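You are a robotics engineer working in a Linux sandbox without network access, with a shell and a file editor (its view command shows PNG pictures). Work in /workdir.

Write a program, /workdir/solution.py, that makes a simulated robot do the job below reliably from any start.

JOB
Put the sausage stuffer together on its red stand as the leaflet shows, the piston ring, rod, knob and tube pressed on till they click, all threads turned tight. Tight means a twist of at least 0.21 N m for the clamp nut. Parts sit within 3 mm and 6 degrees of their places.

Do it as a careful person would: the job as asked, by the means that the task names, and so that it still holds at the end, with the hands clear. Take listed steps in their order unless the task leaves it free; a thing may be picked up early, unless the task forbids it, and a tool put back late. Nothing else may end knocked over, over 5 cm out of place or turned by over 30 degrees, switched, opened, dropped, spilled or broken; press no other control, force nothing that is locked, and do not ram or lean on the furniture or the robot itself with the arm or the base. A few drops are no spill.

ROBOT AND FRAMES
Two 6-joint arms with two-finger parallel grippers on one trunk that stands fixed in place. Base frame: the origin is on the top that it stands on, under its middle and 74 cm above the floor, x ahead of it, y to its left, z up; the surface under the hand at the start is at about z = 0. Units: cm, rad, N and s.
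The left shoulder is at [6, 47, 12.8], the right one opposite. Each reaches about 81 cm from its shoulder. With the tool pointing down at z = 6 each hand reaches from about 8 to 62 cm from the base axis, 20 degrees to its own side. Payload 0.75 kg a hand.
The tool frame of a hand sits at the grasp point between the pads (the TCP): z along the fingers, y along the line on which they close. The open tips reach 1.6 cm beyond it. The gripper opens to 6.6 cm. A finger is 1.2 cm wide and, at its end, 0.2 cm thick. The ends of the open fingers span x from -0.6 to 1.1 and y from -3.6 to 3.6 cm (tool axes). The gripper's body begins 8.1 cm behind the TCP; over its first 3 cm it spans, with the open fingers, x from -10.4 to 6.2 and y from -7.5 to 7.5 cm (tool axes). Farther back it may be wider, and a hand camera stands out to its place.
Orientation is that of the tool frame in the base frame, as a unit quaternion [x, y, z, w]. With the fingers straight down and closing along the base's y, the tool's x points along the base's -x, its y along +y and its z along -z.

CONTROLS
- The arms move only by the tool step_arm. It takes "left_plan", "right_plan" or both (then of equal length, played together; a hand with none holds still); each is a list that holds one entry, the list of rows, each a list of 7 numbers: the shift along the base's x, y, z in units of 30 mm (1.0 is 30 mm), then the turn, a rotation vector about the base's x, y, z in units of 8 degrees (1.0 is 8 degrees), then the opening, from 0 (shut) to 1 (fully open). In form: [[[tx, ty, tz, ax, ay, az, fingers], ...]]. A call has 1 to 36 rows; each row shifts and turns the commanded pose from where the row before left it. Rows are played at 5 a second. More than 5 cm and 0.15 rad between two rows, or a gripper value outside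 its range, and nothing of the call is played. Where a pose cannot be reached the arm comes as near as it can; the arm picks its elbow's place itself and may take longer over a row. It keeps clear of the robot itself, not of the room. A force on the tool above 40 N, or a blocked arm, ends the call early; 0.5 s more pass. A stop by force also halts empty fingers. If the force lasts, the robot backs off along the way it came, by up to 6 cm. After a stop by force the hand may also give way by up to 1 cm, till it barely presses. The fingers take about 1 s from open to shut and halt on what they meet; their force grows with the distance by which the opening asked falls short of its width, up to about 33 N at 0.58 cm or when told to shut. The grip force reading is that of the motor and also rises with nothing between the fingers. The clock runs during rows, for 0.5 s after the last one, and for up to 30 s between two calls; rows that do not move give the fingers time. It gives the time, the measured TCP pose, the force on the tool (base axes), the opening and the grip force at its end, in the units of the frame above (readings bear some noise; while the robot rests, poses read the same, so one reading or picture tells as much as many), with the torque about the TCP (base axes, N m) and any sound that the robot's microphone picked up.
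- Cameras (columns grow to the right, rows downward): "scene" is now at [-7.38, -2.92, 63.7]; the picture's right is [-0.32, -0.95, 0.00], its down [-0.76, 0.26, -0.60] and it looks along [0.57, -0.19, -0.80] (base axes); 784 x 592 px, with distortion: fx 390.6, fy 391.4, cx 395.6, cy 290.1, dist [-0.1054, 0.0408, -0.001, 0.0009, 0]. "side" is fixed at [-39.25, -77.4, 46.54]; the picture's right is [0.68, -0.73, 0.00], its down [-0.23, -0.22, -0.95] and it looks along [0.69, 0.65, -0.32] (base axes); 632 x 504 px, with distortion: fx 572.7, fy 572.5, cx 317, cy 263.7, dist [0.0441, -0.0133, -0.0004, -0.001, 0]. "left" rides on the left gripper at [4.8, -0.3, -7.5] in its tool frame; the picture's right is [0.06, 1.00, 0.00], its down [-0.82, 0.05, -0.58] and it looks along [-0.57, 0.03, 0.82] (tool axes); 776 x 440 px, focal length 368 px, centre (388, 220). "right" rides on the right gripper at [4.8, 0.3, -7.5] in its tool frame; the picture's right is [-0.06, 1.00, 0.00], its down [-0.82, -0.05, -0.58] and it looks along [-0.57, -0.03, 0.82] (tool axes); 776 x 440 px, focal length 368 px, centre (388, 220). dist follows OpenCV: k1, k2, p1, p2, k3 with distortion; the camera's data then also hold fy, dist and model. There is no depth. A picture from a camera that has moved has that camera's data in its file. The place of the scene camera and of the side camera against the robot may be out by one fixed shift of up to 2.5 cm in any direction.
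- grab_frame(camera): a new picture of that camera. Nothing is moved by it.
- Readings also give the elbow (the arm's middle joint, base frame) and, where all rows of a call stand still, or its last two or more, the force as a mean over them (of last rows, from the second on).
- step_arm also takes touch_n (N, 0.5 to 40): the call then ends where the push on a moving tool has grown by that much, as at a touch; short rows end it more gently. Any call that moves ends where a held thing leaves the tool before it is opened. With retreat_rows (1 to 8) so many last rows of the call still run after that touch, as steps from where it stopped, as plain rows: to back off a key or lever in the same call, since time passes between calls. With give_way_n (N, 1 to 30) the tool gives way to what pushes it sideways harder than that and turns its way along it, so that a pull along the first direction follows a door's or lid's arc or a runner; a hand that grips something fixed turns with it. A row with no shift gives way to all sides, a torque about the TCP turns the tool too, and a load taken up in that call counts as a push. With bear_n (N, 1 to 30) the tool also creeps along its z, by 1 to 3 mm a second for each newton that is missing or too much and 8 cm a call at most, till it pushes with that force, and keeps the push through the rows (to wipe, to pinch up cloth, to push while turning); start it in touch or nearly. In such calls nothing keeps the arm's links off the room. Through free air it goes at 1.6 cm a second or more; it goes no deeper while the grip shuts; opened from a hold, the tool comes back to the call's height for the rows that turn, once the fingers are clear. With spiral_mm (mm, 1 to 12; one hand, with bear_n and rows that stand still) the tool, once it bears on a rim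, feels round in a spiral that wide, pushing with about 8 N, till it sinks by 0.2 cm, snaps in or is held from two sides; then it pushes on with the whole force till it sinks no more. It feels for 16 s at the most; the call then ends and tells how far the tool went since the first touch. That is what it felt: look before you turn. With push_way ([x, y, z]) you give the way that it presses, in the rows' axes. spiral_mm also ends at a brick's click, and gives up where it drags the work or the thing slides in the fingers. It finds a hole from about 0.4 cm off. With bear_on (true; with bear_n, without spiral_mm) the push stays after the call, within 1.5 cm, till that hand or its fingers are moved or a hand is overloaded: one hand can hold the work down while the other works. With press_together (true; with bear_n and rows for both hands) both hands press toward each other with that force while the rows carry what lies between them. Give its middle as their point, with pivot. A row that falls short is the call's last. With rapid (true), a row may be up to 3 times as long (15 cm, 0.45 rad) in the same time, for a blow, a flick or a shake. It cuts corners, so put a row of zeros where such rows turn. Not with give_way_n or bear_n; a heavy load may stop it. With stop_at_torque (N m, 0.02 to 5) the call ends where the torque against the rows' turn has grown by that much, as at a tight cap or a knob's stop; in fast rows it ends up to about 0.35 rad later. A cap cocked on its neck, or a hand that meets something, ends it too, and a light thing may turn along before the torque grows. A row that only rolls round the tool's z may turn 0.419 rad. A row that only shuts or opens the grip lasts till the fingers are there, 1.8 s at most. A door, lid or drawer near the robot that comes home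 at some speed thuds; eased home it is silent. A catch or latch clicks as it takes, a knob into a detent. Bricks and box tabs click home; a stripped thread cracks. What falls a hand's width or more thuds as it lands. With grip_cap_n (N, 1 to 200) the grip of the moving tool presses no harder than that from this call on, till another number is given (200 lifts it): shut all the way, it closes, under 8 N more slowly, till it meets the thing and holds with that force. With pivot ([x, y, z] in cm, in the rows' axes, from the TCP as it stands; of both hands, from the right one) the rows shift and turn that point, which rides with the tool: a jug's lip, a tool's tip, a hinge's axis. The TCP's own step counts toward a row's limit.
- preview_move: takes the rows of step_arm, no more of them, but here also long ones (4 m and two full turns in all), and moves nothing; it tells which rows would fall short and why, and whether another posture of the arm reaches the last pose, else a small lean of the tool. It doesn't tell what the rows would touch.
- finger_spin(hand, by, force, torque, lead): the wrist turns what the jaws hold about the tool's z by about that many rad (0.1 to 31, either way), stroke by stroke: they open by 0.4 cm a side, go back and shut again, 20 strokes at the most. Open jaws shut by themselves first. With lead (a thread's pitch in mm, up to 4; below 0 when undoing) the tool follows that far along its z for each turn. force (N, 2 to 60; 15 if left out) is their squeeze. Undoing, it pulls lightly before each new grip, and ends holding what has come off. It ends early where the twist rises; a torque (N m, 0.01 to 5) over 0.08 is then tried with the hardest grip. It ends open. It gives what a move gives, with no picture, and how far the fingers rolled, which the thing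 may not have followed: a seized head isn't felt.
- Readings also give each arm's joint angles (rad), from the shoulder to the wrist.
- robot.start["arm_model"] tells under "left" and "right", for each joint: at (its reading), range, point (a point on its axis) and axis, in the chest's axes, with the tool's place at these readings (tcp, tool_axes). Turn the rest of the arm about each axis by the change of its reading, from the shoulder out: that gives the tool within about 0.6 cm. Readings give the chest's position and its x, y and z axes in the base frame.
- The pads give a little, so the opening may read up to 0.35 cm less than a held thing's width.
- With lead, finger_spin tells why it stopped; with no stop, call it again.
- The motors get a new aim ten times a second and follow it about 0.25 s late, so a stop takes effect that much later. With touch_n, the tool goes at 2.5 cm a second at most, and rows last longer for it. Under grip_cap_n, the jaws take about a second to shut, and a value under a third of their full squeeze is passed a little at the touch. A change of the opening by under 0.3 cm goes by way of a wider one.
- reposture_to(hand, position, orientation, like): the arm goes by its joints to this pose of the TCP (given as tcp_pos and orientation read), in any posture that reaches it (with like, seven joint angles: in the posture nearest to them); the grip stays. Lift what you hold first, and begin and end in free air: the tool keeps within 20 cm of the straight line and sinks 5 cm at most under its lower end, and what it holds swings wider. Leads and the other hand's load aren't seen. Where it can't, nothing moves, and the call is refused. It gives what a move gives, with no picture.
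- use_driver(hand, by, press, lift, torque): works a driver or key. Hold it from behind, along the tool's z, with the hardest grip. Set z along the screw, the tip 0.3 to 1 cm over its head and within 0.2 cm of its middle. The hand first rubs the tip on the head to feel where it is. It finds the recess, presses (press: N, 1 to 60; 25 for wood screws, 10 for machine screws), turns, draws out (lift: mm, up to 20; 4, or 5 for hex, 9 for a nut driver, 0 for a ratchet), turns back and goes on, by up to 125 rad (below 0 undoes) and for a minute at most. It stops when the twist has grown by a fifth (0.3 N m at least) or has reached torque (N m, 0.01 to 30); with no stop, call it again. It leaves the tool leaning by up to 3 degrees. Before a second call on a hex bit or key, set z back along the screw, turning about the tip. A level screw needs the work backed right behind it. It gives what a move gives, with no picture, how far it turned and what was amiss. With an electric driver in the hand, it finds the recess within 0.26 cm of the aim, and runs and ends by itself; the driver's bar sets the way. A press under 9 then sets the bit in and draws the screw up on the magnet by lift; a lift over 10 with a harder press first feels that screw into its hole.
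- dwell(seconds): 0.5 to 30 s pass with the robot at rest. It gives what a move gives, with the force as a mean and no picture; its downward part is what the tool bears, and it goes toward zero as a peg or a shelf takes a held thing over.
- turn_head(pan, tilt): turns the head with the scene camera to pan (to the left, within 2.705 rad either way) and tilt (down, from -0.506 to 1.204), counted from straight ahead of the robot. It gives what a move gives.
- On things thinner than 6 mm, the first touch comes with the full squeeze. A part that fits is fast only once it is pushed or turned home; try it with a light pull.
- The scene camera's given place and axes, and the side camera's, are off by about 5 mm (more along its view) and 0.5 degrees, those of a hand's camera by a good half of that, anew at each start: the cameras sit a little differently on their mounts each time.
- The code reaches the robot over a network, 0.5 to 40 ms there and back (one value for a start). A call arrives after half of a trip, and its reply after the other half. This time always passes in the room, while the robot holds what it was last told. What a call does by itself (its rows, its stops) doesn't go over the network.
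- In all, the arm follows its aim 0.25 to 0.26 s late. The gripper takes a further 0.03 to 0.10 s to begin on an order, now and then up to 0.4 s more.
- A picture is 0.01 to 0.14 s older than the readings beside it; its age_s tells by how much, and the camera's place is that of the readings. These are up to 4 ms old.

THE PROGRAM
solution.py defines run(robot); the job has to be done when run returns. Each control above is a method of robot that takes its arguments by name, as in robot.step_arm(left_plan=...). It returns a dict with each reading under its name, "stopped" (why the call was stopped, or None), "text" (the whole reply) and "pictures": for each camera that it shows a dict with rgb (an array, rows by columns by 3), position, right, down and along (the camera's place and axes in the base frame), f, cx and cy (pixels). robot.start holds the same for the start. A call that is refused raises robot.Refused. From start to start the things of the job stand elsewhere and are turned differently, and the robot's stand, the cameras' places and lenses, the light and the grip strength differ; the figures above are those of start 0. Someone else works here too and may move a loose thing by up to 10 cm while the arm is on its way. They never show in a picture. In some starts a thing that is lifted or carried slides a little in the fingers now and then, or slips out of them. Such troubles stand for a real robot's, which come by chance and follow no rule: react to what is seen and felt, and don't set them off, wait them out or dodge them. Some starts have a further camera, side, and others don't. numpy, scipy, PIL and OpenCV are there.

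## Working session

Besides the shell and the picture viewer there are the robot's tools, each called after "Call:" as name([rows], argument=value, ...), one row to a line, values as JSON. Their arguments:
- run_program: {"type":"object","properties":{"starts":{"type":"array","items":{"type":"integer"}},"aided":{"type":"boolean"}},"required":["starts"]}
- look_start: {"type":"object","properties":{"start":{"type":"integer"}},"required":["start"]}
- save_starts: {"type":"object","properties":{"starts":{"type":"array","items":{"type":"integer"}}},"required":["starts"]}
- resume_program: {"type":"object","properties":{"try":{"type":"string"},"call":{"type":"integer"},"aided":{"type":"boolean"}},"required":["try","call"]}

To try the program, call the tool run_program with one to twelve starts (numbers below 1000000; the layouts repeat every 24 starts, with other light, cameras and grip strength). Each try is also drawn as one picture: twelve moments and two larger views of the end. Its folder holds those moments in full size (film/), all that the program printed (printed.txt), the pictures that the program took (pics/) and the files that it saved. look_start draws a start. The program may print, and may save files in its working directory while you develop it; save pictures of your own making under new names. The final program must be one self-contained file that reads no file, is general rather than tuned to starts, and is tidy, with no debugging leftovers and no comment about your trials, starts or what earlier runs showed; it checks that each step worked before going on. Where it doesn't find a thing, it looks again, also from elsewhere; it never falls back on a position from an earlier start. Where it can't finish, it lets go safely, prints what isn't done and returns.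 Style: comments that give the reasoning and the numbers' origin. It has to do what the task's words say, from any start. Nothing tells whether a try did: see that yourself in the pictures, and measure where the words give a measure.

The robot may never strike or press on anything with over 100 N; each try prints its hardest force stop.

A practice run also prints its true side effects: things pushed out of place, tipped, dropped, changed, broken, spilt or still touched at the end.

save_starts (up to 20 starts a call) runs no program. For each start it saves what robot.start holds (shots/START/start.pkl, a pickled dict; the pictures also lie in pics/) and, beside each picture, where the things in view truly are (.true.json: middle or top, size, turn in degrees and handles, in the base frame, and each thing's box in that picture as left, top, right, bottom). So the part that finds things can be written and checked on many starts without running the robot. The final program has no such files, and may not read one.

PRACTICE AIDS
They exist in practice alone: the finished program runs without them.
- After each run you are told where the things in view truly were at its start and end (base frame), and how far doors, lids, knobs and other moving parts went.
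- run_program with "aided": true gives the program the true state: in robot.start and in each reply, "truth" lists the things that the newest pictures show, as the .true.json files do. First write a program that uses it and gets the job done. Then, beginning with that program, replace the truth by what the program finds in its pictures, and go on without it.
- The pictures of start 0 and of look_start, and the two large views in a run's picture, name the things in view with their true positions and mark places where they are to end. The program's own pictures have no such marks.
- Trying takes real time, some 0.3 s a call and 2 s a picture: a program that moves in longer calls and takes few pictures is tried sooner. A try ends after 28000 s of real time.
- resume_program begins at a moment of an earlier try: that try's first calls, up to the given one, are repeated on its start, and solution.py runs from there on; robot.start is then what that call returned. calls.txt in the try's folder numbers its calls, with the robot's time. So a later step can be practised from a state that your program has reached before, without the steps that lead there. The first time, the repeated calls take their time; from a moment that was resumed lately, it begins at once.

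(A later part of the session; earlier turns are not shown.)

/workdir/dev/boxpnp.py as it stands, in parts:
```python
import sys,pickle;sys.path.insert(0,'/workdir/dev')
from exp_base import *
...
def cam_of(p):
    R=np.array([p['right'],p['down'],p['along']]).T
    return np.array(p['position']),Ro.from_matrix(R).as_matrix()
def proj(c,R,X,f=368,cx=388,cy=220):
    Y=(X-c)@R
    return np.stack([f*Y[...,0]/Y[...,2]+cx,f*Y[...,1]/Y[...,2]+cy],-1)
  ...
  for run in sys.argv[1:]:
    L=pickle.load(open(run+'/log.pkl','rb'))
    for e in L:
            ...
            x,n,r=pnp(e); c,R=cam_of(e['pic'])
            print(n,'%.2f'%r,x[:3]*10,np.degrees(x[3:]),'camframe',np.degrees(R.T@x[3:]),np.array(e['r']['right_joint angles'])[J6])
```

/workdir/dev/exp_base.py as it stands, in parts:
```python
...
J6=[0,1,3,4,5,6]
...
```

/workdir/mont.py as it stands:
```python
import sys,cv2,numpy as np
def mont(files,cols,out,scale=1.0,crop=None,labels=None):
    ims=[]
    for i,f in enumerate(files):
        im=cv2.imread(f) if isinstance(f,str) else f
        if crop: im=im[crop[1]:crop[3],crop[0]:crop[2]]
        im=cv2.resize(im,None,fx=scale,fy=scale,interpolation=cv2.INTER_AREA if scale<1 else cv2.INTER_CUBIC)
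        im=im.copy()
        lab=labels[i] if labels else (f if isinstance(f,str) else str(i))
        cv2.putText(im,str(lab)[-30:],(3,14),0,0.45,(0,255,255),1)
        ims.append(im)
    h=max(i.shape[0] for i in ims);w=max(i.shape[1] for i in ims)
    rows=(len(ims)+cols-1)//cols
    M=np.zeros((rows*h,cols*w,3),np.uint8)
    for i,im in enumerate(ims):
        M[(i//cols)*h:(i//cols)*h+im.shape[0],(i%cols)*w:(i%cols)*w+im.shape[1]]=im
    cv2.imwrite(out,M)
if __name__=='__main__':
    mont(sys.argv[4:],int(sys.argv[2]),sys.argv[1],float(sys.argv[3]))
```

```bash
cd /workdir; cat > dev/sba.py <<'E'
import sys,pickle;sys.path.insert(0,'/workdir/dev')
from boxpnp import *
from scipy.sparse import lil_matrix
P=[]
for run in sys.argv[2:]:
    L=pickle.load(open(run+'/log.pkl','rb'))
    P+=[e for e in L if e['kind']=='pic' and e['cam']=='right' and 'finger' not in e.get('tag','')]
G=np.array([cv2.cvtColor(e['pic']['rgb'],cv2.COLOR_RGB2GRAY) for e in P])
fm=(np.percentile(G,80,axis=0)<45).astype(np.uint8); fm=cv2.dilate(fm,np.ones((15,15)))
sift=cv2.SIFT_create(contrastThreshold=0.015,enable_precise_upscale=True)
F=[]
for g in G:
    k,d=sift.detectAndCompute(g,255*(1-fm))
    d=np.sqrt(d/d.sum(1,keepdims=True))
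    F.append((np.array([a.pt for a in k]),d))
print([len(f[0]) for f in F])
par={}
def find(a):
    while par.setdefault(a,a)!=a: par[a]=par[par[a]]; a=par[a]
    return a
bf=cv2.BFMatcher()
Kc=np.array([[368,0,388],[0,368,220],[0,0,1.]])
C=[cam_of(e['pic']) for e in P]
for i in range(len(P)):
    for j in range(i):
        m=[a for a,b in bf.knnMatch(F[i][1],F[j][1],k=2) if a.distance<0.72*b.distance]
        if len(m)<15: continue
        a=F[i][0][[k.queryIdx for k in m]]; b=F[j][0][[k.trainIdx for k in m]]
        # leaflet plane only + essential
        E,inl=cv2.findEssentialMat(a,b,Kc,cv2.RANSAC,0.999,0.8)
        if inl is None or inl.sum()<15: continue
        for k,o in zip(m,inl.ravel()):
            if o: par[find((i,k.queryIdx))]=find((j,k.trainIdx))
tr={}
for a in list(par): tr.setdefault(find(a),[]).append(a)
T=[t for t in tr.values() if len(t)>=3 and len({a[0] for a in t})==len(t)]
X=[];obs=[]
for t in T:
    A=np.zeros((3,3));b=np.zeros(3)
    for i,k in t:
        c,R=C[i]; d=R@np.r_[(F[i][0][k]-[388,220])/368,1]; d/=np.linalg.norm(d); M=np.eye(3)-np.outer(d,d); A+=M;b+=M@c
    if np.linalg.eigvalsh(A)[0]<0.01: continue
    x=np.linalg.solve(A,b)
    if max(np.linalg.norm(proj(*C[i],x)-F[i][0][k]) for i,k in t)>40: continue
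    for i,k in t: obs.append((i,len(X),*F[i][0][k]))
    X.append(x)
X=np.array(X);obs=np.array(obs);ci=obs[:,0].astype(int);pi=obs[:,1].astype(int);uv=obs[:,2:]
print(len(X),len(obs),np.bincount(ci))
n=len(P);c0=np.array([c[0] for c in C]);R0=np.array([c[1] for c in C])
import scipy.sparse as sp, scipy.sparse.linalg as sl
x=np.zeros((n,6))
def skew(v):
    S=np.zeros(v.shape[:-1]+(3,3));S[...,0,1]=-v[...,2];S[...,0,2]=v[...,1];S[...,1,2]=-v[...,0];return S-np.swapaxes(S,-1,-2)
for it in range(30):
    c=c0+x[:,:3];R=Ro.from_rotvec(x[:,3:]).as_matrix()@R0
    D=X[pi]-c[ci];Y=np.einsum('ni,nij->nj',D,R[ci]);r=368*Y[:,:2]/Y[:,2:]+[388,220]-uv
    Jp=np.zeros((len(Y),2,3));Jp[:,0,0]=Jp[:,1,1]=368/Y[:,2];Jp[:,:,2]=-368*Y[:,:2]/Y[:,2:]**2
    JX=Jp@np.swapaxes(R[ci],1,2);Jc=np.concatenate([-JX,JX@skew(D)],2)
    s=max(0.5,10*0.7**it);w=1/np.sqrt(1+(r**2).sum(1)/s**2)/0.4
    rows=np.arange(2*len(Y)).reshape(-1,2,1)
    J=sp.coo_matrix(((np.concatenate([Jc,JX],2)*w[:,None,None]).ravel(),(np.broadcast_to(rows,(len(Y),2,9)).ravel(),np.broadcast_to(np.concatenate([ci[:,None]*6+np.arange(6),6*n+pi[:,None]*3+np.arange(3)],1)[:,None],(len(Y),2,9)).ravel())),shape=(2*len(Y),6*n+3*len(X))).tocsr()
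    pr=np.r_[np.tile([1,1,1,1/.05**2,1/.05**2,1/.05**2],n),np.zeros(3*len(X))+1e-3]
    d=sl.spsolve((J.T@J+sp.diags(pr)).tocsc(),-J.T@(r*w[:,None]).ravel()-pr*np.r_[x.ravel(),np.zeros(3*len(X))])
    x+=d[:6*n].reshape(n,6);X+=d[6*n:].reshape(-1,3)
print('med',np.median(np.linalg.norm(r,axis=1)))
for i,e in enumerate(P):
    print(i,((ci==i)&(np.linalg.norm(r,axis=1)<1)).sum(),x[i,:3]*10,np.degrees(x[i,3:]),'cam',np.degrees(R0[i].T@x[i,3:]),np.array(e['r']['right_joint angles'])[J6])
pickle.dump(dict(P=P,c=c,R=R,X=X,ci=ci,pi=pi,uv=uv,r=r),open(sys.argv[1],'wb'))
E
time python3 dev/sba.py dev/ba0.pkl runs/004_start0 runs/006_start0
```

```text
[888, 899, 1015, 980, 1045, 862, 883, 816, 818, 851, 791, 735, 795, 835, 904, 1059, 828, 712, 683, 755, 1054, 753, 137, 640, 672, 170, 680, 325, 308, 728, 142, 405, 822, 353, 434, 397, 389, 388, 428, 636]
636 3109 [195 209 149 157 143 163 119 100 151 134 103 105 104 155 182 184  92  93  67  99 103  43   0  23  26   0  21   0   0  24   0   1  37   0   9   3   3   3   0 109]
med 0.18834844463864117
0 186 [1.06 0.73 0.19] [-0.2  -0.25  0.09] cam [-0.27 -0.1  -0.18] [ 0.94 -0.05  1.55 -0.01  1.66  0.94]
1 195 [ 1.25  1.13 -1.78] [-0.44 -0.14 -0.12] cam [-0.16 -0.44  0.  ] [0.66 0.3  1.03 0.24 2.07 0.75]
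2 143 [-0.18  0.83  1.06] [ 0.18 -0.4   0.24] cam [-0.39  0.31  0.  ] [ 1.33 -0.25  1.84 -0.26  1.51  1.33]
3 145 [0.62 0.88 1.15] [-0.47 -0.17  0.03] cam [ 0.1  -0.38 -0.3 ] [ 0.76 -0.19  1.68  0.01  1.65  0.16]
4 140 [-1.96 -0.44 -0.14] [-0.49 -0.5   0.02] cam [ 0.25 -0.53 -0.39] [ 0.58 -0.14  1.63  0.01  1.66 -0.64]
5 153 [-2.47  0.51 -0.16] [-0.42 -0.75  0.12] cam [ 0.37 -0.72 -0.32] [ 0.79  0.27  1.08 -0.25  2.04 -0.86]
6 113 [-1.83 -0.66 -0.13] [-0.56 -0.53  0.  ] cam [ 0.53 -0.48 -0.31] [ 0.51 -0.02  1.51  0.01  1.68 -1.06]
7 93 [-1.91 -2.05 -0.4 ] [-0.35 -0.51 -0.01] cam [ 0.48 -0.33 -0.22] [ 0.48  0.07  1.38  0.01  1.71 -1.44]
8 140 [-0.41  1.85 -0.47] [-0.56 -0.34 -0.02] cam [ 0.12 -0.63 -0.16] [ 0.73  0.36  0.94 -0.01  2.19 -0.06]
9 127 [ 1.96  0.01 -0.4 ] [-0.02 -0.24  0.05] cam [-0.2   0.14  0.04] [ 0.99  0.15  1.3  -0.01  1.71  1.6 ]
10 94 [ 1.97 -2.06  1.2 ] [ 0.25 -0.12  0.02] cam [0.21 0.16 0.09] [ 0.95  0.35  0.99 -0.02  1.81  2.16]
11 92 [ 1.15 -3.18 -1.43] [ 0.11 -0.27  0.02] cam [0.13 0.26 0.06] [0.67 0.12 1.33 0.26 1.52 2.25]
12 93 [ 2.12 -2.47  0.81] [ 0.31 -0.22 -0.22] cam [0.32 0.04 0.3 ] [ 0.9   0.65  0.33 -0.02  2.17  2.45]
13 145 [ 2.61 -0.74 -2.09] [-0.25  0.03 -0.06] cam [-0.16 -0.2   0.01] [0.62 0.22 1.19 0.34 1.8  1.49]
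14 167 [ 3.27  0.83 -1.4 ] [-0.32  0.24 -0.26] cam [ 0.08 -0.43  0.2 ] [0.56 0.44 0.76 0.45 2.19 1.21]
15 175 [0.17 0.02 2.16] [ 0.15 -0.34 -0.02] cam [-0.25  0.22  0.15] [ 1.18 -0.24  1.52 -0.09  1.66  1.53]
16 82 [ 0.63 -0.28  1.09] [ 0.09 -0.07  0.5 ] cam [ 0.09  0.4  -0.31] [ 1.15 -0.26  2.12 -0.1   1.05  1.55]
17 88 [0.56 0.02 0.68] [-0.23 -0.01  0.37] cam [ 0.09  0.05 -0.42] [ 0.85 -0.39  2.26  0.11  1.07  0.65]
18 62 [-0.15 -1.43  0.57] [ 0.44 -0.24  0.63] cam [ 0.35  0.71 -0.13] [ 1.23  0.    1.86 -0.23  1.16  2.2 ]
19 96 [-2.45 -1.78  0.07] [ 0.49 -0.12  1.1 ] cam [ 0.4   1.14 -0.08] [ 1.58 -0.18  2.38 -0.68  0.91  2.35]
20 97 [-2.95  0.62  0.48] [0.3  0.08 1.04] cam [ 0.44  0.98 -0.04] [ 1.59 -0.45  2.77 -1.04  0.68  2.35]
21 38 [-1.36  3.03  1.71] [ 0.65 -0.02  0.62] cam [0.56 0.6  0.37] [ 1.69  0.22  2.03 -0.76  1.2   2.75]
22 0 [0. 0. 0.] [0. 0. 0.] cam [0. 0. 0.] [1.38 0.36 1.58 0.06 1.37 0.3 ]
23 22 [ 0.15 -0.38  0.94] [ 0.28 -0.05  0.17] cam [-0.26  0.21  0.01] [ 1.56 -0.    2.26 -0.4   0.55  0.81]
24 26 [0.62 1.74 0.45] [0.23 0.09 0.31] cam [-0.13  0.37  0.08] [ 1.67 -0.1   2.44 -0.88  0.45  1.36]
25 0 [0. 0. 0.] [0. 0. 0.] cam [0. 0. 0.] [ 1.01 -0.1   2.3  -0.01  1.11 -0.03]
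26 21 [-0.33 -0.07 -0.11] [-0.05 -0.24 -0.09] cam [-0.09 -0.18 -0.17] [ 0.94 -0.75  2.9   0.11  0.5  -0.19]
27 0 [0. 0. 0.] [0. 0. 0.] cam [0. 0. 0.] [ 0.85 -0.2   2.26 -0.08  1.53 -0.18]
28 0 [0. 0. 0.] [0. 0. 0.] cam [0. 0. 0.] [ 0.59 -0.76  2.73  0.07  1.04 -0.49]
29 23 [-0.3  -0.96 -0.07] [-0.01 -0.18 -0.02] cam [-0.09 -0.09 -0.12] [ 0.93 -0.23  2.52  0.12  0.44 -0.21]
30 0 [0. 0. 0.] [0. 0. 0.] cam [0. 0. 0.] [ 1.02  0.49  1.52 -0.03  1.32 -0.2 ]
31 1 [-0.14 -0.33 -1.21] [-0.54  0.01  0.06] cam [ 0.5  -0.1  -0.19] [ 0.96  0.18  2.02  0.1   0.7  -0.33]
32 31 [-2.6   2.43  0.39] [-0.21 -0.45  0.09] cam [-0.06 -0.27 -0.43] [ 0.89  0.1   1.54  0.07  1.28 -0.19]
33 0 [0. 0. 0.] [0. 0. 0.] cam [0. 0. 0.] [ 0.   -0.07  2.17  0.    1.39 -0.  ]
34 6 [ 0.65  2.07 -0.98] [-0.71  0.53 -0.36] cam [ 0.48 -0.77 -0.27] [ 0.01 -0.55  2.61 -0.01  0.9   0.02]
35 3 [ 1.69 -5.35 -2.01] [ 1.32 -0.07  0.96] cam [ 0.    1.61 -0.31] [-0.    0.01  1.98  0.    1.32  0.  ]
36 3 [-2.05  3.95 -1.08] [-1.93  0.2   0.42] cam [ 0.11 -0.91 -1.76] [-0.01 -0.24  1.98  0.    1.14 -0.01]
37 3 [0.37 1.4  3.09] [ 0.96 -0.02 -1.35] cam [ 0.02 -0.41  1.61] [-0.01 -0.24  2.18  0.    0.94 -0.  ]
38 0 [0. 0. 0.] [0. 0. 0.] cam [0. 0. 0.] [0.31 0.14 1.83 0.06 1.34 0.29]
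39 106 [ 0.26  0.14 -2.19] [-0.51  0.1   0.26] cam [ 0.25 -0.1  -0.51] [ 0.28 -0.21  2.34  0.04  0.75 -0.1 ]
real	0m16.542s
user	0m18.576s
sys	0m1.088s
```

```bash
cd /workdir; python3 - <<'E'
import pickle,cv2,numpy as np
from mont import mont
B=pickle.load(open('dev/ba0.pkl','rb'));P=B['P']
def g(i,cx,cy,w=150,h=120,s=3):
    im=cv2.rotate(P[i]['pic']['rgb'][...,::-1].copy(),cv2.ROTATE_180)
    im=(255*(im/255.)**0.65).astype(np.uint8)
    return cv2.resize(im[max(0,cy-h):cy+h,max(0,cx-w):cx+w],None,fx=s,fy=s,interpolation=cv2.INTER_CUBIC)
mont([g(16,385,200),g(17,385,190),g(20,350,160),g(11,385,250)],2,'v/a.png',1.0)
mont([g(22,388,220,70,70,4),g(23,388,220,70,70,4),g(24,388,235,70,70,4),g(25,388,210,70,70,4),g(26,388,220,70,70,4),g(29,332,220,70,70,4),g(30,396,200,70,70,4),g(31,390,210,70,70,4),g(38,385,220,93,93,3)],3,'v/b.png',1.0)
E
```

```text
(no output)
```

View /workdir/v/a.png

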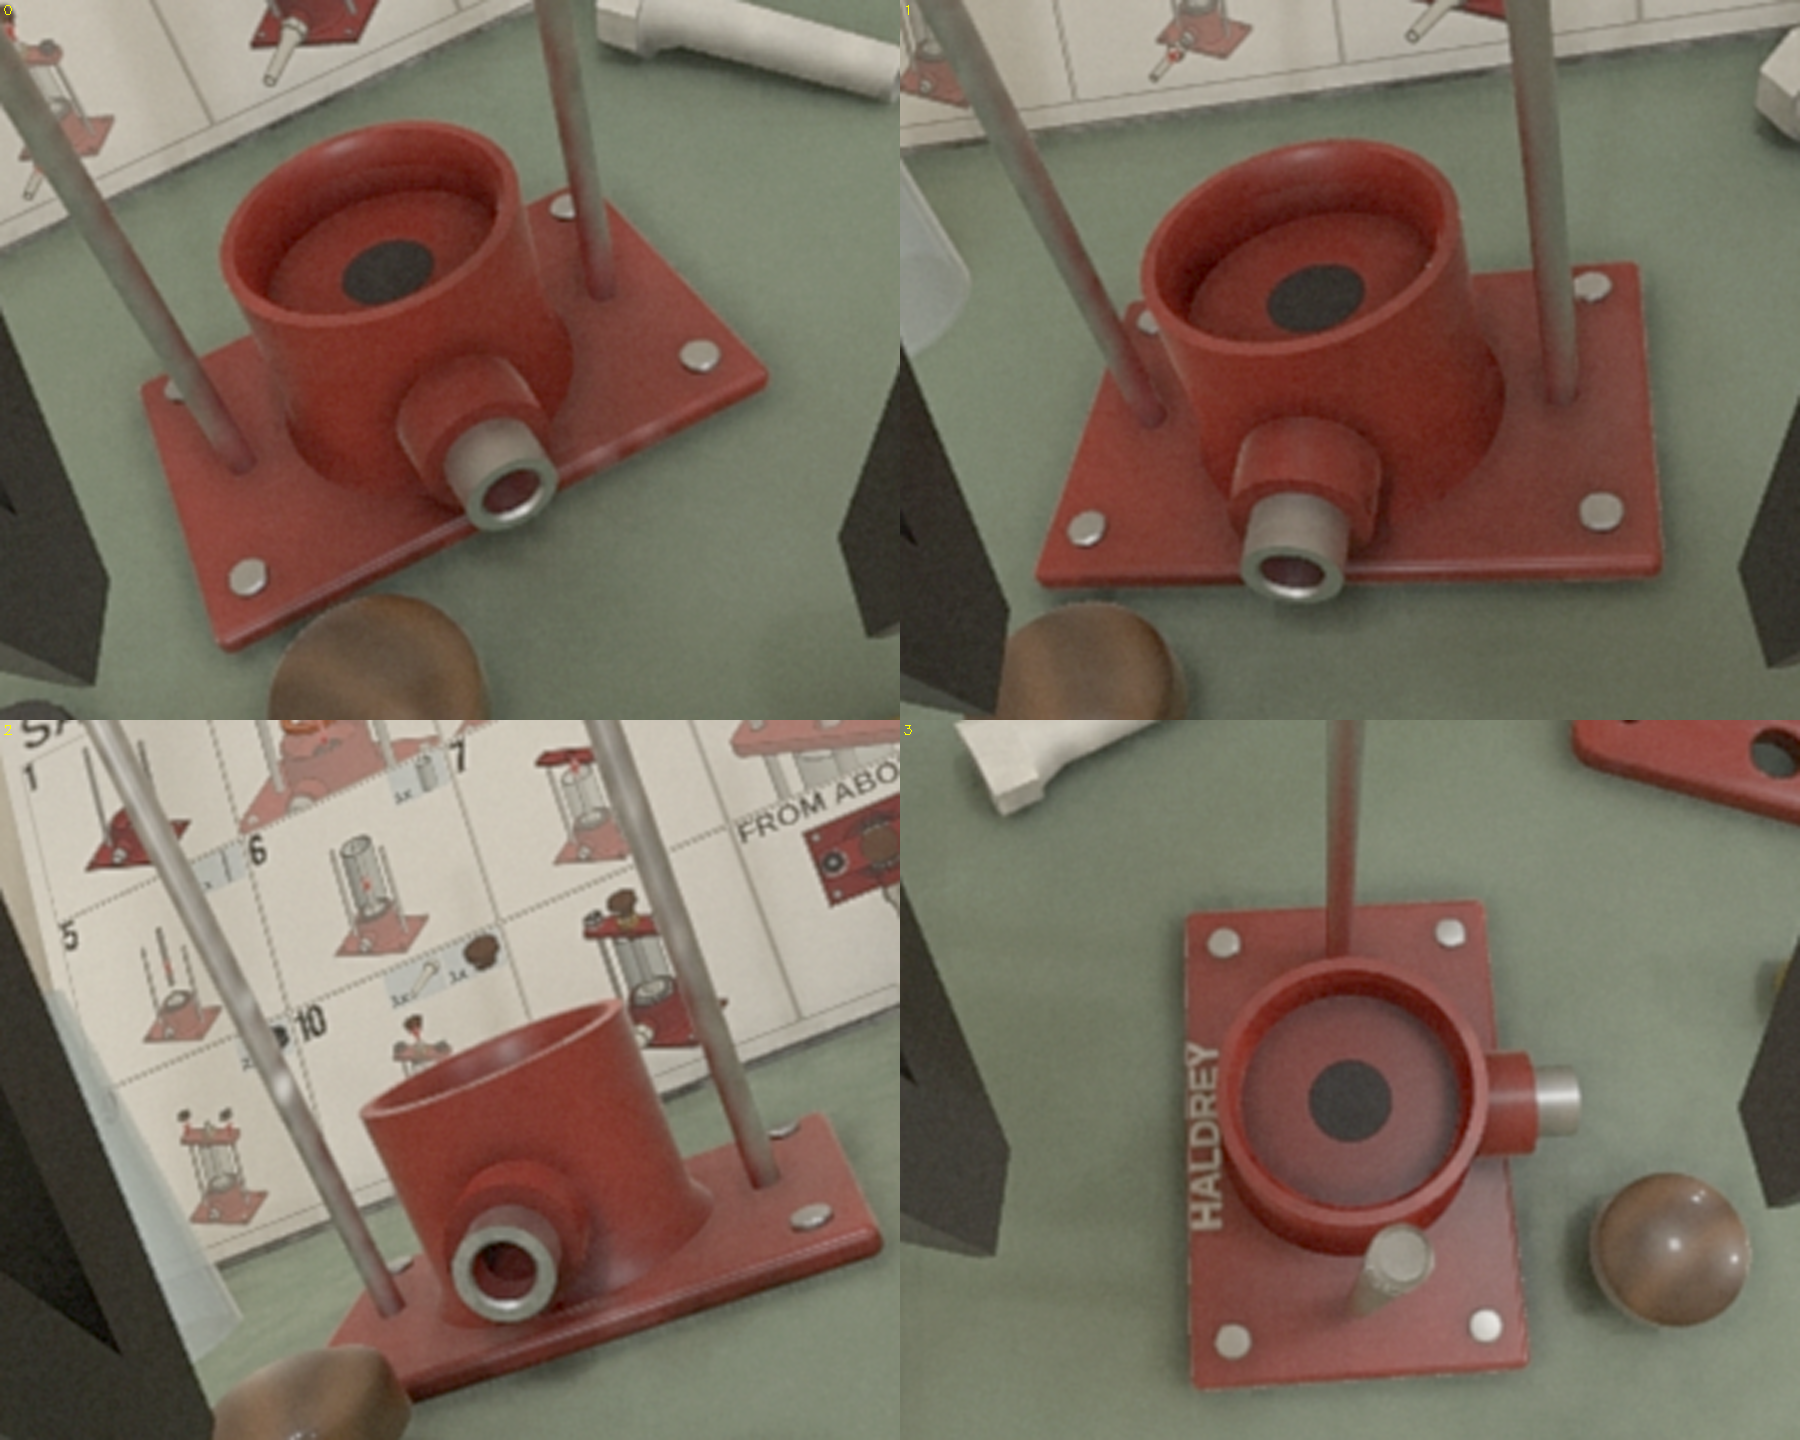

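View /workdir/v/b.png

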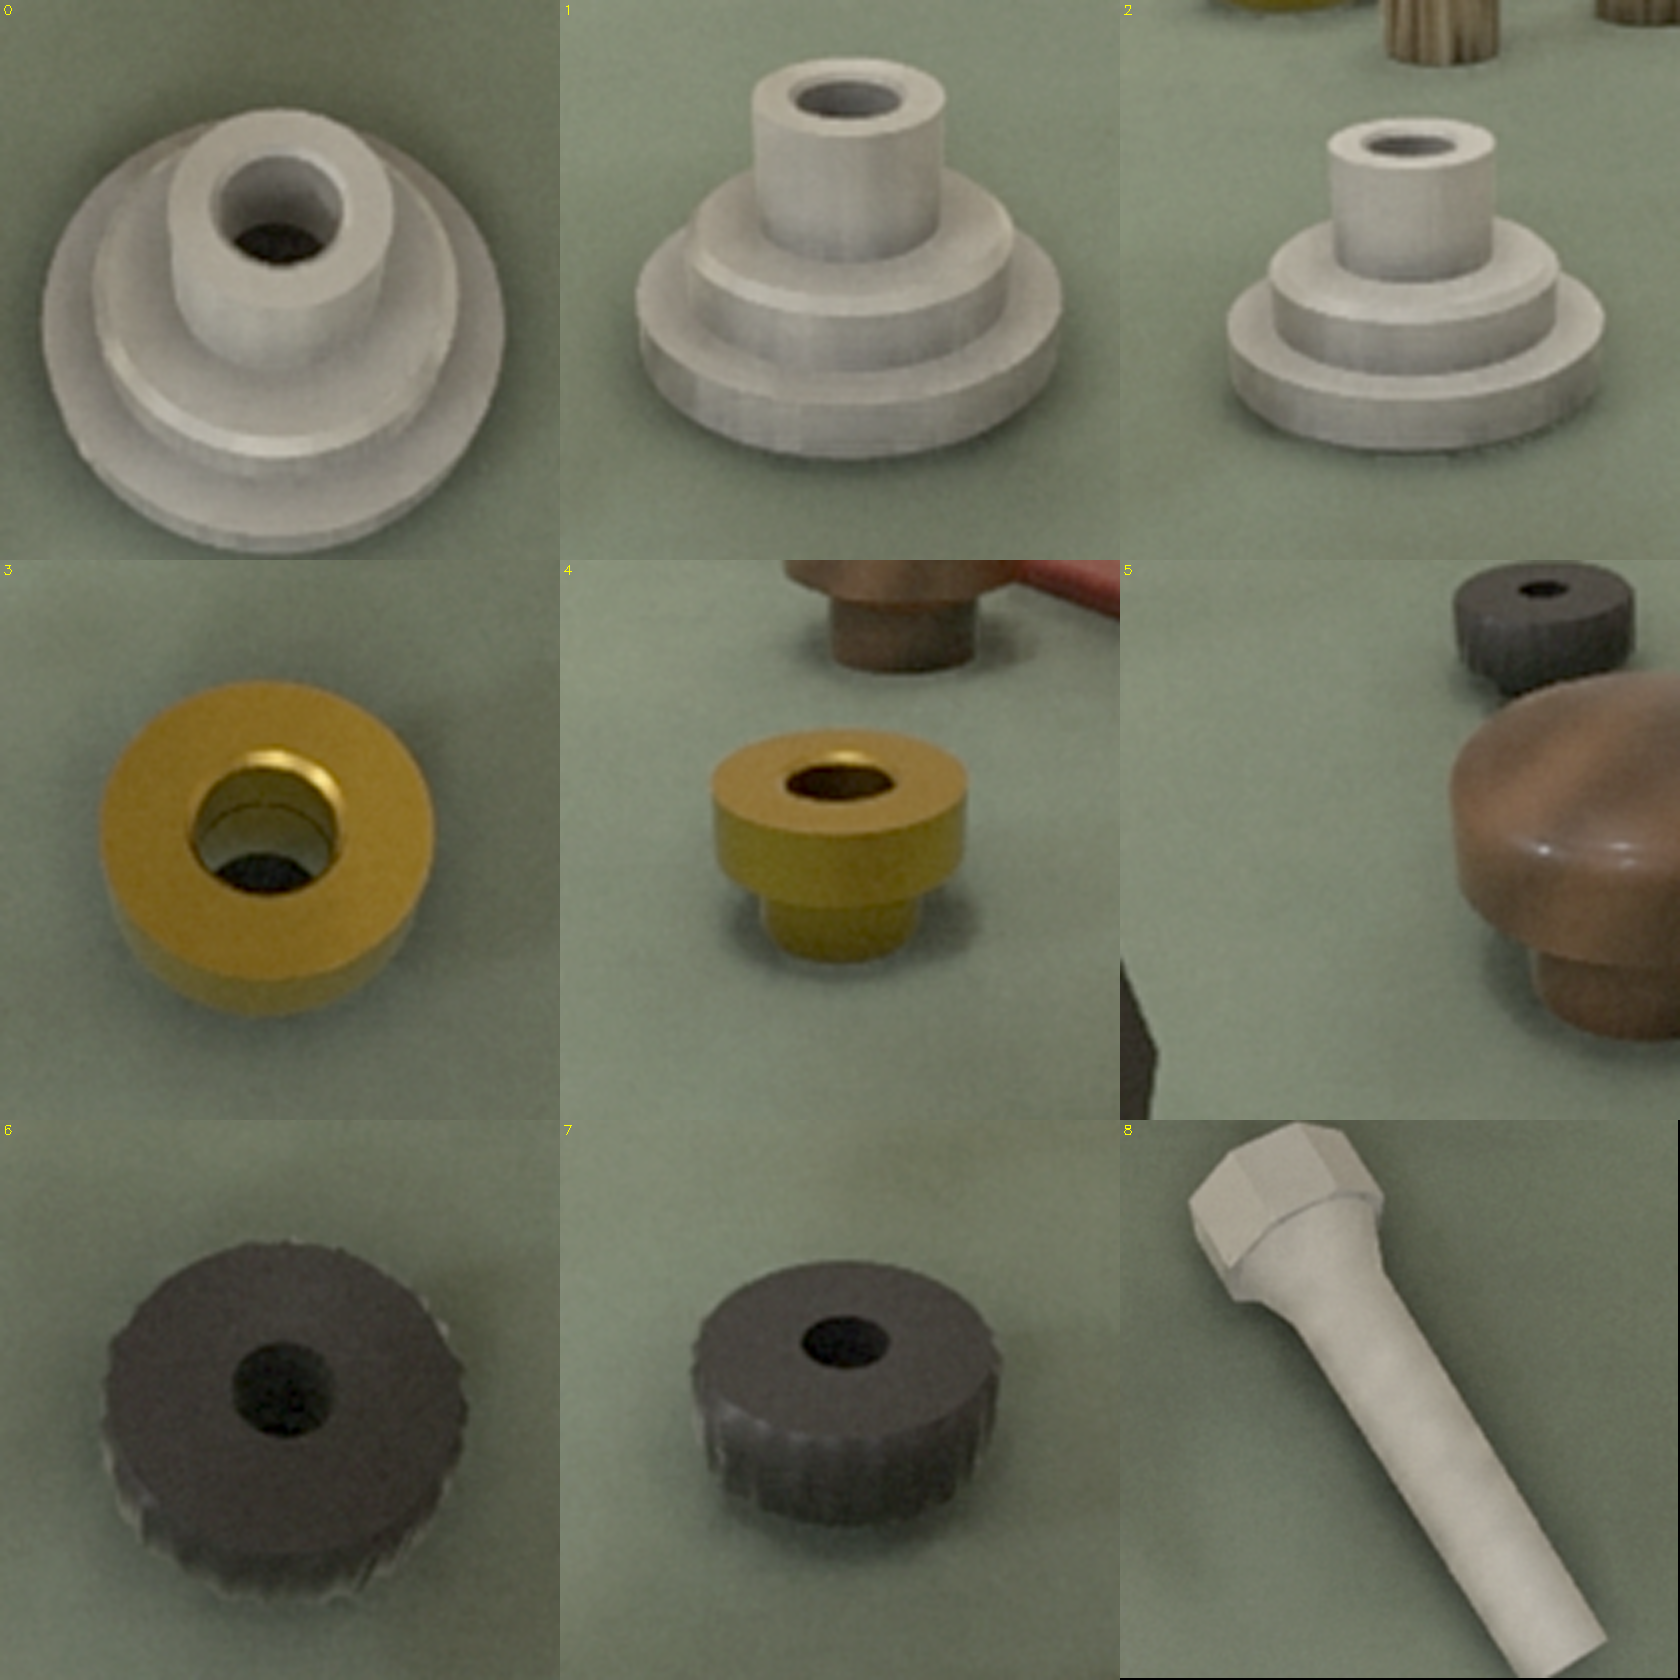

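```bash
cd /workdir; cat > dev/geo.py <<'E'
import numpy as np, cv2
from scipy.spatial import ConvexHull
from scipy.spatial.transform import Rotation as Ro
def rot(v): return Ro.from_rotvec(v).as_matrix()
def rv(R): return Ro.from_matrix(R).as_rotvec()
def pose(p=(0,0,0),R=np.eye(3)):
    T=np.eye(4);T[:3,:3]=R;T[:3,3]=p;return T
def put(T,X): return X@T[:3,:3].T+T[:3,3]
inv=np.linalg.inv
STEP=0.2513
class Lathe:
    def __init__(s,prof,T=np.eye(4),tag='',skip=()):
        s.p=np.array(prof,float);s.T=T;s.tag=tag;s.skip=skip
    def edges(s,eye):
        e=put(inv(s.T),eye);P=[];D=[]
        for i,(r,z) in enumerate(s.p):
            if r<=0 or i in s.skip: continue
            n=int(2*np.pi*r/STEP)+8;a=np.arange(n)*2*np.pi/n
            P.append(np.c_[r*np.cos(a),r*np.sin(a),z+0*a]);D.append(np.c_[-np.sin(a),np.cos(a),0*a])
        rho=np.hypot(*e[:2]);ph=np.arctan2(e[1],e[0])
        for (r0,z0),(r1,z1) in zip(s.p[:-1],s.p[1:]):
            if z1-z0<0.05: continue
            k=(r1-r0)/(z1-z0);c=(r0+k*(e[2]-z0))/rho
            n=int((z1-z0)/STEP)+1;t=(np.arange(n)+.5)/n
            for sg in(-1,1):
                a=ph+sg*np.arccos(np.clip(c,-1,1));r=r0+(r1-r0)*t
                P.append(np.c_[r*np.cos(a),r*np.sin(a),z0+(z1-z0)*t]+(0 if abs(c)<1 else np.nan));D.append(np.tile([k*np.cos(a),k*np.sin(a),1],(n,1)))
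        return put(s.T,np.vstack(P)),np.vstack(D)@s.T[:3,:3].T
    def hit(s,o,d):
        o=put(inv(s.T),o);d=d@s.T[:3,:3];best=np.full(len(d),np.inf)
        with np.errstate(all='ignore'):
            for (r0,z0),(r1,z1) in zip(s.p[:-1],s.p[1:]):
                if abs(z1-z0)<1e-3:
                    t=(z0-o[2])/d[:,2];r=np.hypot(o[0]+t*d[:,0],o[1]+t*d[:,1])
                    best=np.where((t>0)&((r-r0)*(r-r1)<=0),np.minimum(best,t),best);continue
                k=(r1-r0)/(z1-z0);u=r0+k*(o[2]-z0);v=k*d[:,2]
                A=d[:,0]**2+d[:,1]**2-v*v;B=o[0]*d[:,0]+o[1]*d[:,1]-u*v;C=o[0]**2+o[1]**2-u*u
                q=np.sqrt(B*B-A*C)
                for t in((-B-q)/A,(-B+q)/A):
                    z=o[2]+t*d[:,2];best=np.where((t>0)&((z-z0)*(z-z1)<=0),np.minimum(best,t),best)
        return best
class Prism:
    def __init__(s,outline,z0,z1,T=np.eye(4),tag=''):
        s.o=np.array(outline,float);s.z=(z0,z1);s.T=T;s.tag=tag
        t=np.roll(s.o,-1,0)-s.o;n=np.c_[t[:,1],-t[:,0]]/np.linalg.norm(t,axis=1)[:,None]
        s.N=np.vstack([np.c_[n,0*n[:,0]],[0,0,1],[0,0,-1]]);s.h=np.r_[(n*s.o).sum(1),z1,-z0]
    def edges(s,eye):
        P=[];D=[]
        for a,b in zip(s.o,np.roll(s.o,-1,0)):
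            n=int(np.linalg.norm(b-a)/STEP)+1;t=(np.arange(n)[:,None]+.5)/n
            for z in s.z: P.append(np.c_[a+(b-a)*t,z+0*t]);D.append(np.tile(np.r_[b-a,0],(n,1)))
        return put(s.T,np.vstack(P)),np.vstack(D)@s.T[:3,:3].T
    def hit(s,o,d):
        o=put(inv(s.T),o);d=d@s.T[:3,:3];dn=d@s.N.T
        with np.errstate(all='ignore'): t=(s.h-s.N@o)/dn
        a=np.where(dn<0,t,-np.inf).max(1);b=np.where(dn>0,t,np.inf).min(1)
        return np.where((a<b)&(a>0),a,np.inf)
def rrect(a,b,r,n=4):
    out=[]
    for k,(sx,sy) in enumerate(((1,1),(-1,1),(-1,-1),(1,-1))):
        for t in np.linspace(k*np.pi/2,(k+1)*np.pi/2,n): out.append([sx*(a-r)+r*np.cos(t),sy*(b-r)+r*np.sin(t)])
    return out
def proj(C,X):
    Y=put(inv(C),X);return 368*Y[:,:2]/Y[:,2:]+[387.5,219.5]
def prep(rgb):
    return cv2.GaussianBlur(np.sqrt(rgb.astype(np.float32)+4)*16,(0,0),0.7)
def search(img,uv,n,S):
    s=np.arange(-S-1,S+1.01,0.5);t=np.c_[-n[:,1],n[:,0]]
    prof=0
    for k in(-1,0,1):
        g=(uv[:,None]+s[None,:,None]*n[:,None]+k*t[:,None]).astype(np.float32)
        prof=prof+cv2.remap(img,g[...,0],g[...,1],cv2.INTER_LINEAR,borderMode=cv2.BORDER_REPLICATE)/3
    g=prof[:,2:]-prof[:,:-2];s=s[1:-1]
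    m=g.mean(2,keepdims=True)
    mag=np.sqrt(m[...,0]**2+4*((g-m)**2).sum(2))
    pk=(mag[:,1:-1]>=mag[:,:-2])&(mag[:,1:-1]>mag[:,2:])
    sc=np.where(pk,mag[:,1:-1]*np.exp(-0.5*(s[1:-1]/(0.7*S))**2),0);i=sc.argmax(1)+1;r=np.arange(len(uv))
    a,b,c=mag[r,i-1],mag[r,i],mag[r,i+1]
    off=s[i]+0.25*(a-c)/np.minimum(a-2*b+c,-1e-6)
    return off,np.where(sc.max(1)>0,b,0)
E
cat > dev/shapes.py <<'E'
from geo import *
G0=dict(pa=4.6,pb=7.2,ph=0.7,cr=3.5,ci=3.15,ch=5.9,cf=4.0,dr=1.2,ty=5.2,tr=0.4,th=20.0,sx=3.5,sy=6.0,sr=0.5,sh=0.85,nz=2.7,nr=1.5,nl=5.0,mr=1.0,ml=6.3,mi=0.7,
 seal_o=2.95,seal_i=2.2,ring_o=2.58,ring_i=2.0,p1=2.6,ph1=0.7,p2=2.0,ph2=1.5,p2c=0.15,p3=1.1,p4=0.65,b1=1.47,b2=0.95,bh=1.0,bi=0.65,n1=1.47,n2=0.8,nh=0.5,ni=0.4,
 k1=1.2,kh1=1.3,k2=2.2,kh2=2.3,k3=1.7,kh3=2.85,k4=0.9,kh4=3.2,ya=7.1,yb=2.0,yr=1.2,yc=1.0,yh=0.5,yy=5.2,rr=0.6,br=3.0,bi2=2.7)
def at(x,y,z=0): return pose((x,y,z))
def shapes(g):
    g=type('G',(),g)
    SP=pose((0,0,g.nz),rot([0,-np.pi/2,0]))
    S={}
    S['stand']=[Prism(rrect(g.pa,g.pb,0.2,2),0,g.ph),Lathe([(g.cr,g.ph),(g.cr,g.ch),(g.ci,g.ch),(g.ci,g.cf),(g.dr,g.cf),(0,g.cf)],skip=(0,)),
      *[Lathe([(g.tr,g.ph),(g.tr,g.th),(0,g.th)],at(0,s*g.ty),skip=(0,)) for s in(-1,1)],
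      *[Lathe([(g.sr,g.ph),(g.sr,g.sh),(0,g.sh)],at(a*g.sx,b*g.sy)) for a in(-1,1) for b in(-1,1)],
      Lathe([(g.nr,3),(g.nr,g.nl),(g.mr,g.nl),(g.mr,g.ml),(g.mi,g.ml),(g.mi,3.5)],SP,skip=(0,5))]
    S['base seal']=[Lathe([(g.seal_i,0),(g.seal_o,0),(g.seal_o,.5),(g.seal_i,.5),(g.seal_i,0)],skip=(4,))]
    S['piston ring']=[Lathe([(g.ring_i,0),(g.ring_o,0),(g.ring_o,.7),(g.ring_i,.7),(g.ring_i,0)],skip=(4,))]
    S['piston']=[Lathe([(0,0),(g.p1,0),(g.p1,g.ph1),(g.p2,g.ph1),(g.p2,g.ph2-g.p2c),(g.p2-g.p2c,g.ph2),(g.p3,g.ph2),(g.p3,3.4),(g.p4,3.4),(g.p4,1.5)],skip=(9,))]
    S['guide bush']=[Lathe([(0,0),(g.b2,0),(g.b2,g.bh),(g.b1,g.bh),(g.b1,2),(g.bi,2),(g.bi,0)],skip=(6,))]
    S['clamp nut']=[Lathe([(0,0),(g.n2,0),(g.n2,g.nh),(g.n1,g.nh),(g.n1,1.6),(g.ni,1.6),(g.ni,0)],skip=(6,))]
    S['palm knob']=[Lathe([(0,0),(g.k1,0),(g.k1,g.kh1),(g.k2,g.kh1),(g.k2,g.kh2),(g.k3,g.kh3),(g.k4,g.kh4),(0,3.3)])]
    S['yoke bar']=[Prism(rrect(g.ya,g.yb,g.yr),0,1.2),*[Lathe([(r,1.2),(0,1.2)],at(x,0)) for x,r in((0,g.yc),(g.yy,g.yh),(-g.yy,g.yh))]]
    S['push rod']=[Lathe([(g.rr,3),(g.rr,15),(0,15)],skip=(0,))]
    S['stuffer barrel']=[Lathe([(g.bi2,0),(g.br,0),(g.br,12.5),(g.bi2,12.5),(g.bi2,0)],skip=(0,4))]
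    return S
E
cat > dev/ov.py <<'E'
import sys,pickle;sys.path.insert(0,'/workdir/dev');sys.path.insert(0,'/workdir')
from shapes import *
from mont import mont
def samples(S,bodies,C):
    out=[]
    for name,T in bodies:
        eye=put(inv(T),C[:3,3])
        for pr in S[name]:
            P,D=pr.edges(eye);out.append((put(T,P),D@T[:3,:3].T))
    return np.vstack([o[0] for o in out]),np.vstack([o[1] for o in out])
def visible(S,bodies,C,P,fm=None):
    d=P-C[:3,3];L=np.linalg.norm(d,axis=1);d=d/L[:,None];t=np.full(len(P),np.inf)
    uv=proj(C,P);ok=np.isfinite(L)&(d@C[:3,2]>0.3)&(uv[:,0]>4)&(uv[:,0]<771)&(uv[:,1]>4)&(uv[:,1]<435)
    if fm is not None:
        i=np.where(ok)[0];ok[i]=fm[uv[i,1].astype(int),uv[i,0].astype(int)]==0
    i=np.where(ok)[0]
    for name,T in bodies:
        for pr in S[name]: t[i]=np.minimum(t[i],pr.hit(put(inv(T),C[:3,3]),d[i]@T[:3,:3]))
    return ok&(t>L-0.06)
def draw(rgb,uv,box=None,s=2,col=None):
    im=(255*(rgb[...,::-1]/255.)**0.65).astype(np.uint8);im=cv2.resize(im,None,fx=s,fy=s,interpolation=cv2.INTER_CUBIC)
    for k,u in enumerate(uv): cv2.circle(im,tuple(np.round((u+.5)*s-.5).astype(int)),1 if s>2 else 0,(255,255,0) if col is None else col[k],-1)
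    im=cv2.rotate(im,cv2.ROTATE_180)
    if box: im=im[max(0,box[1]-box[3])*s:(box[1]+box[3])*s,max(0,box[0]-box[2])*s:(box[0]+box[2])*s]
    return im
def truth_bodies(truth,S):
    return [(t['name'],pose((*t['centre'][:2],t['foot_top_z'][0]),rot([0,0,np.radians(t['yaw'])]))) for t in truth if t['name'] in S]
if __name__=='__main__':
    B=pickle.load(open('dev/ba0.pkl','rb'));P=B['P'];S=shapes(G0)
    bodies=truth_bodies(P[0]['truth'],S)+[('stand',pose((36.6,-20.5,0),rot([0,0,0.03])))]
    ims=[]
    for i in(0,5,11,17):
        C=pose(B['c'][i],B['R'][i]);X,D=samples(S,bodies,C);v=visible(S,bodies,C,X)
        ims.append(draw(P[i]['pic']['rgb'],proj(C,X[v]),(388,220,240,220)))
    mont(ims,2,'v/a.png')
E
python3 dev/ov.py
```

```text
(no output)
```

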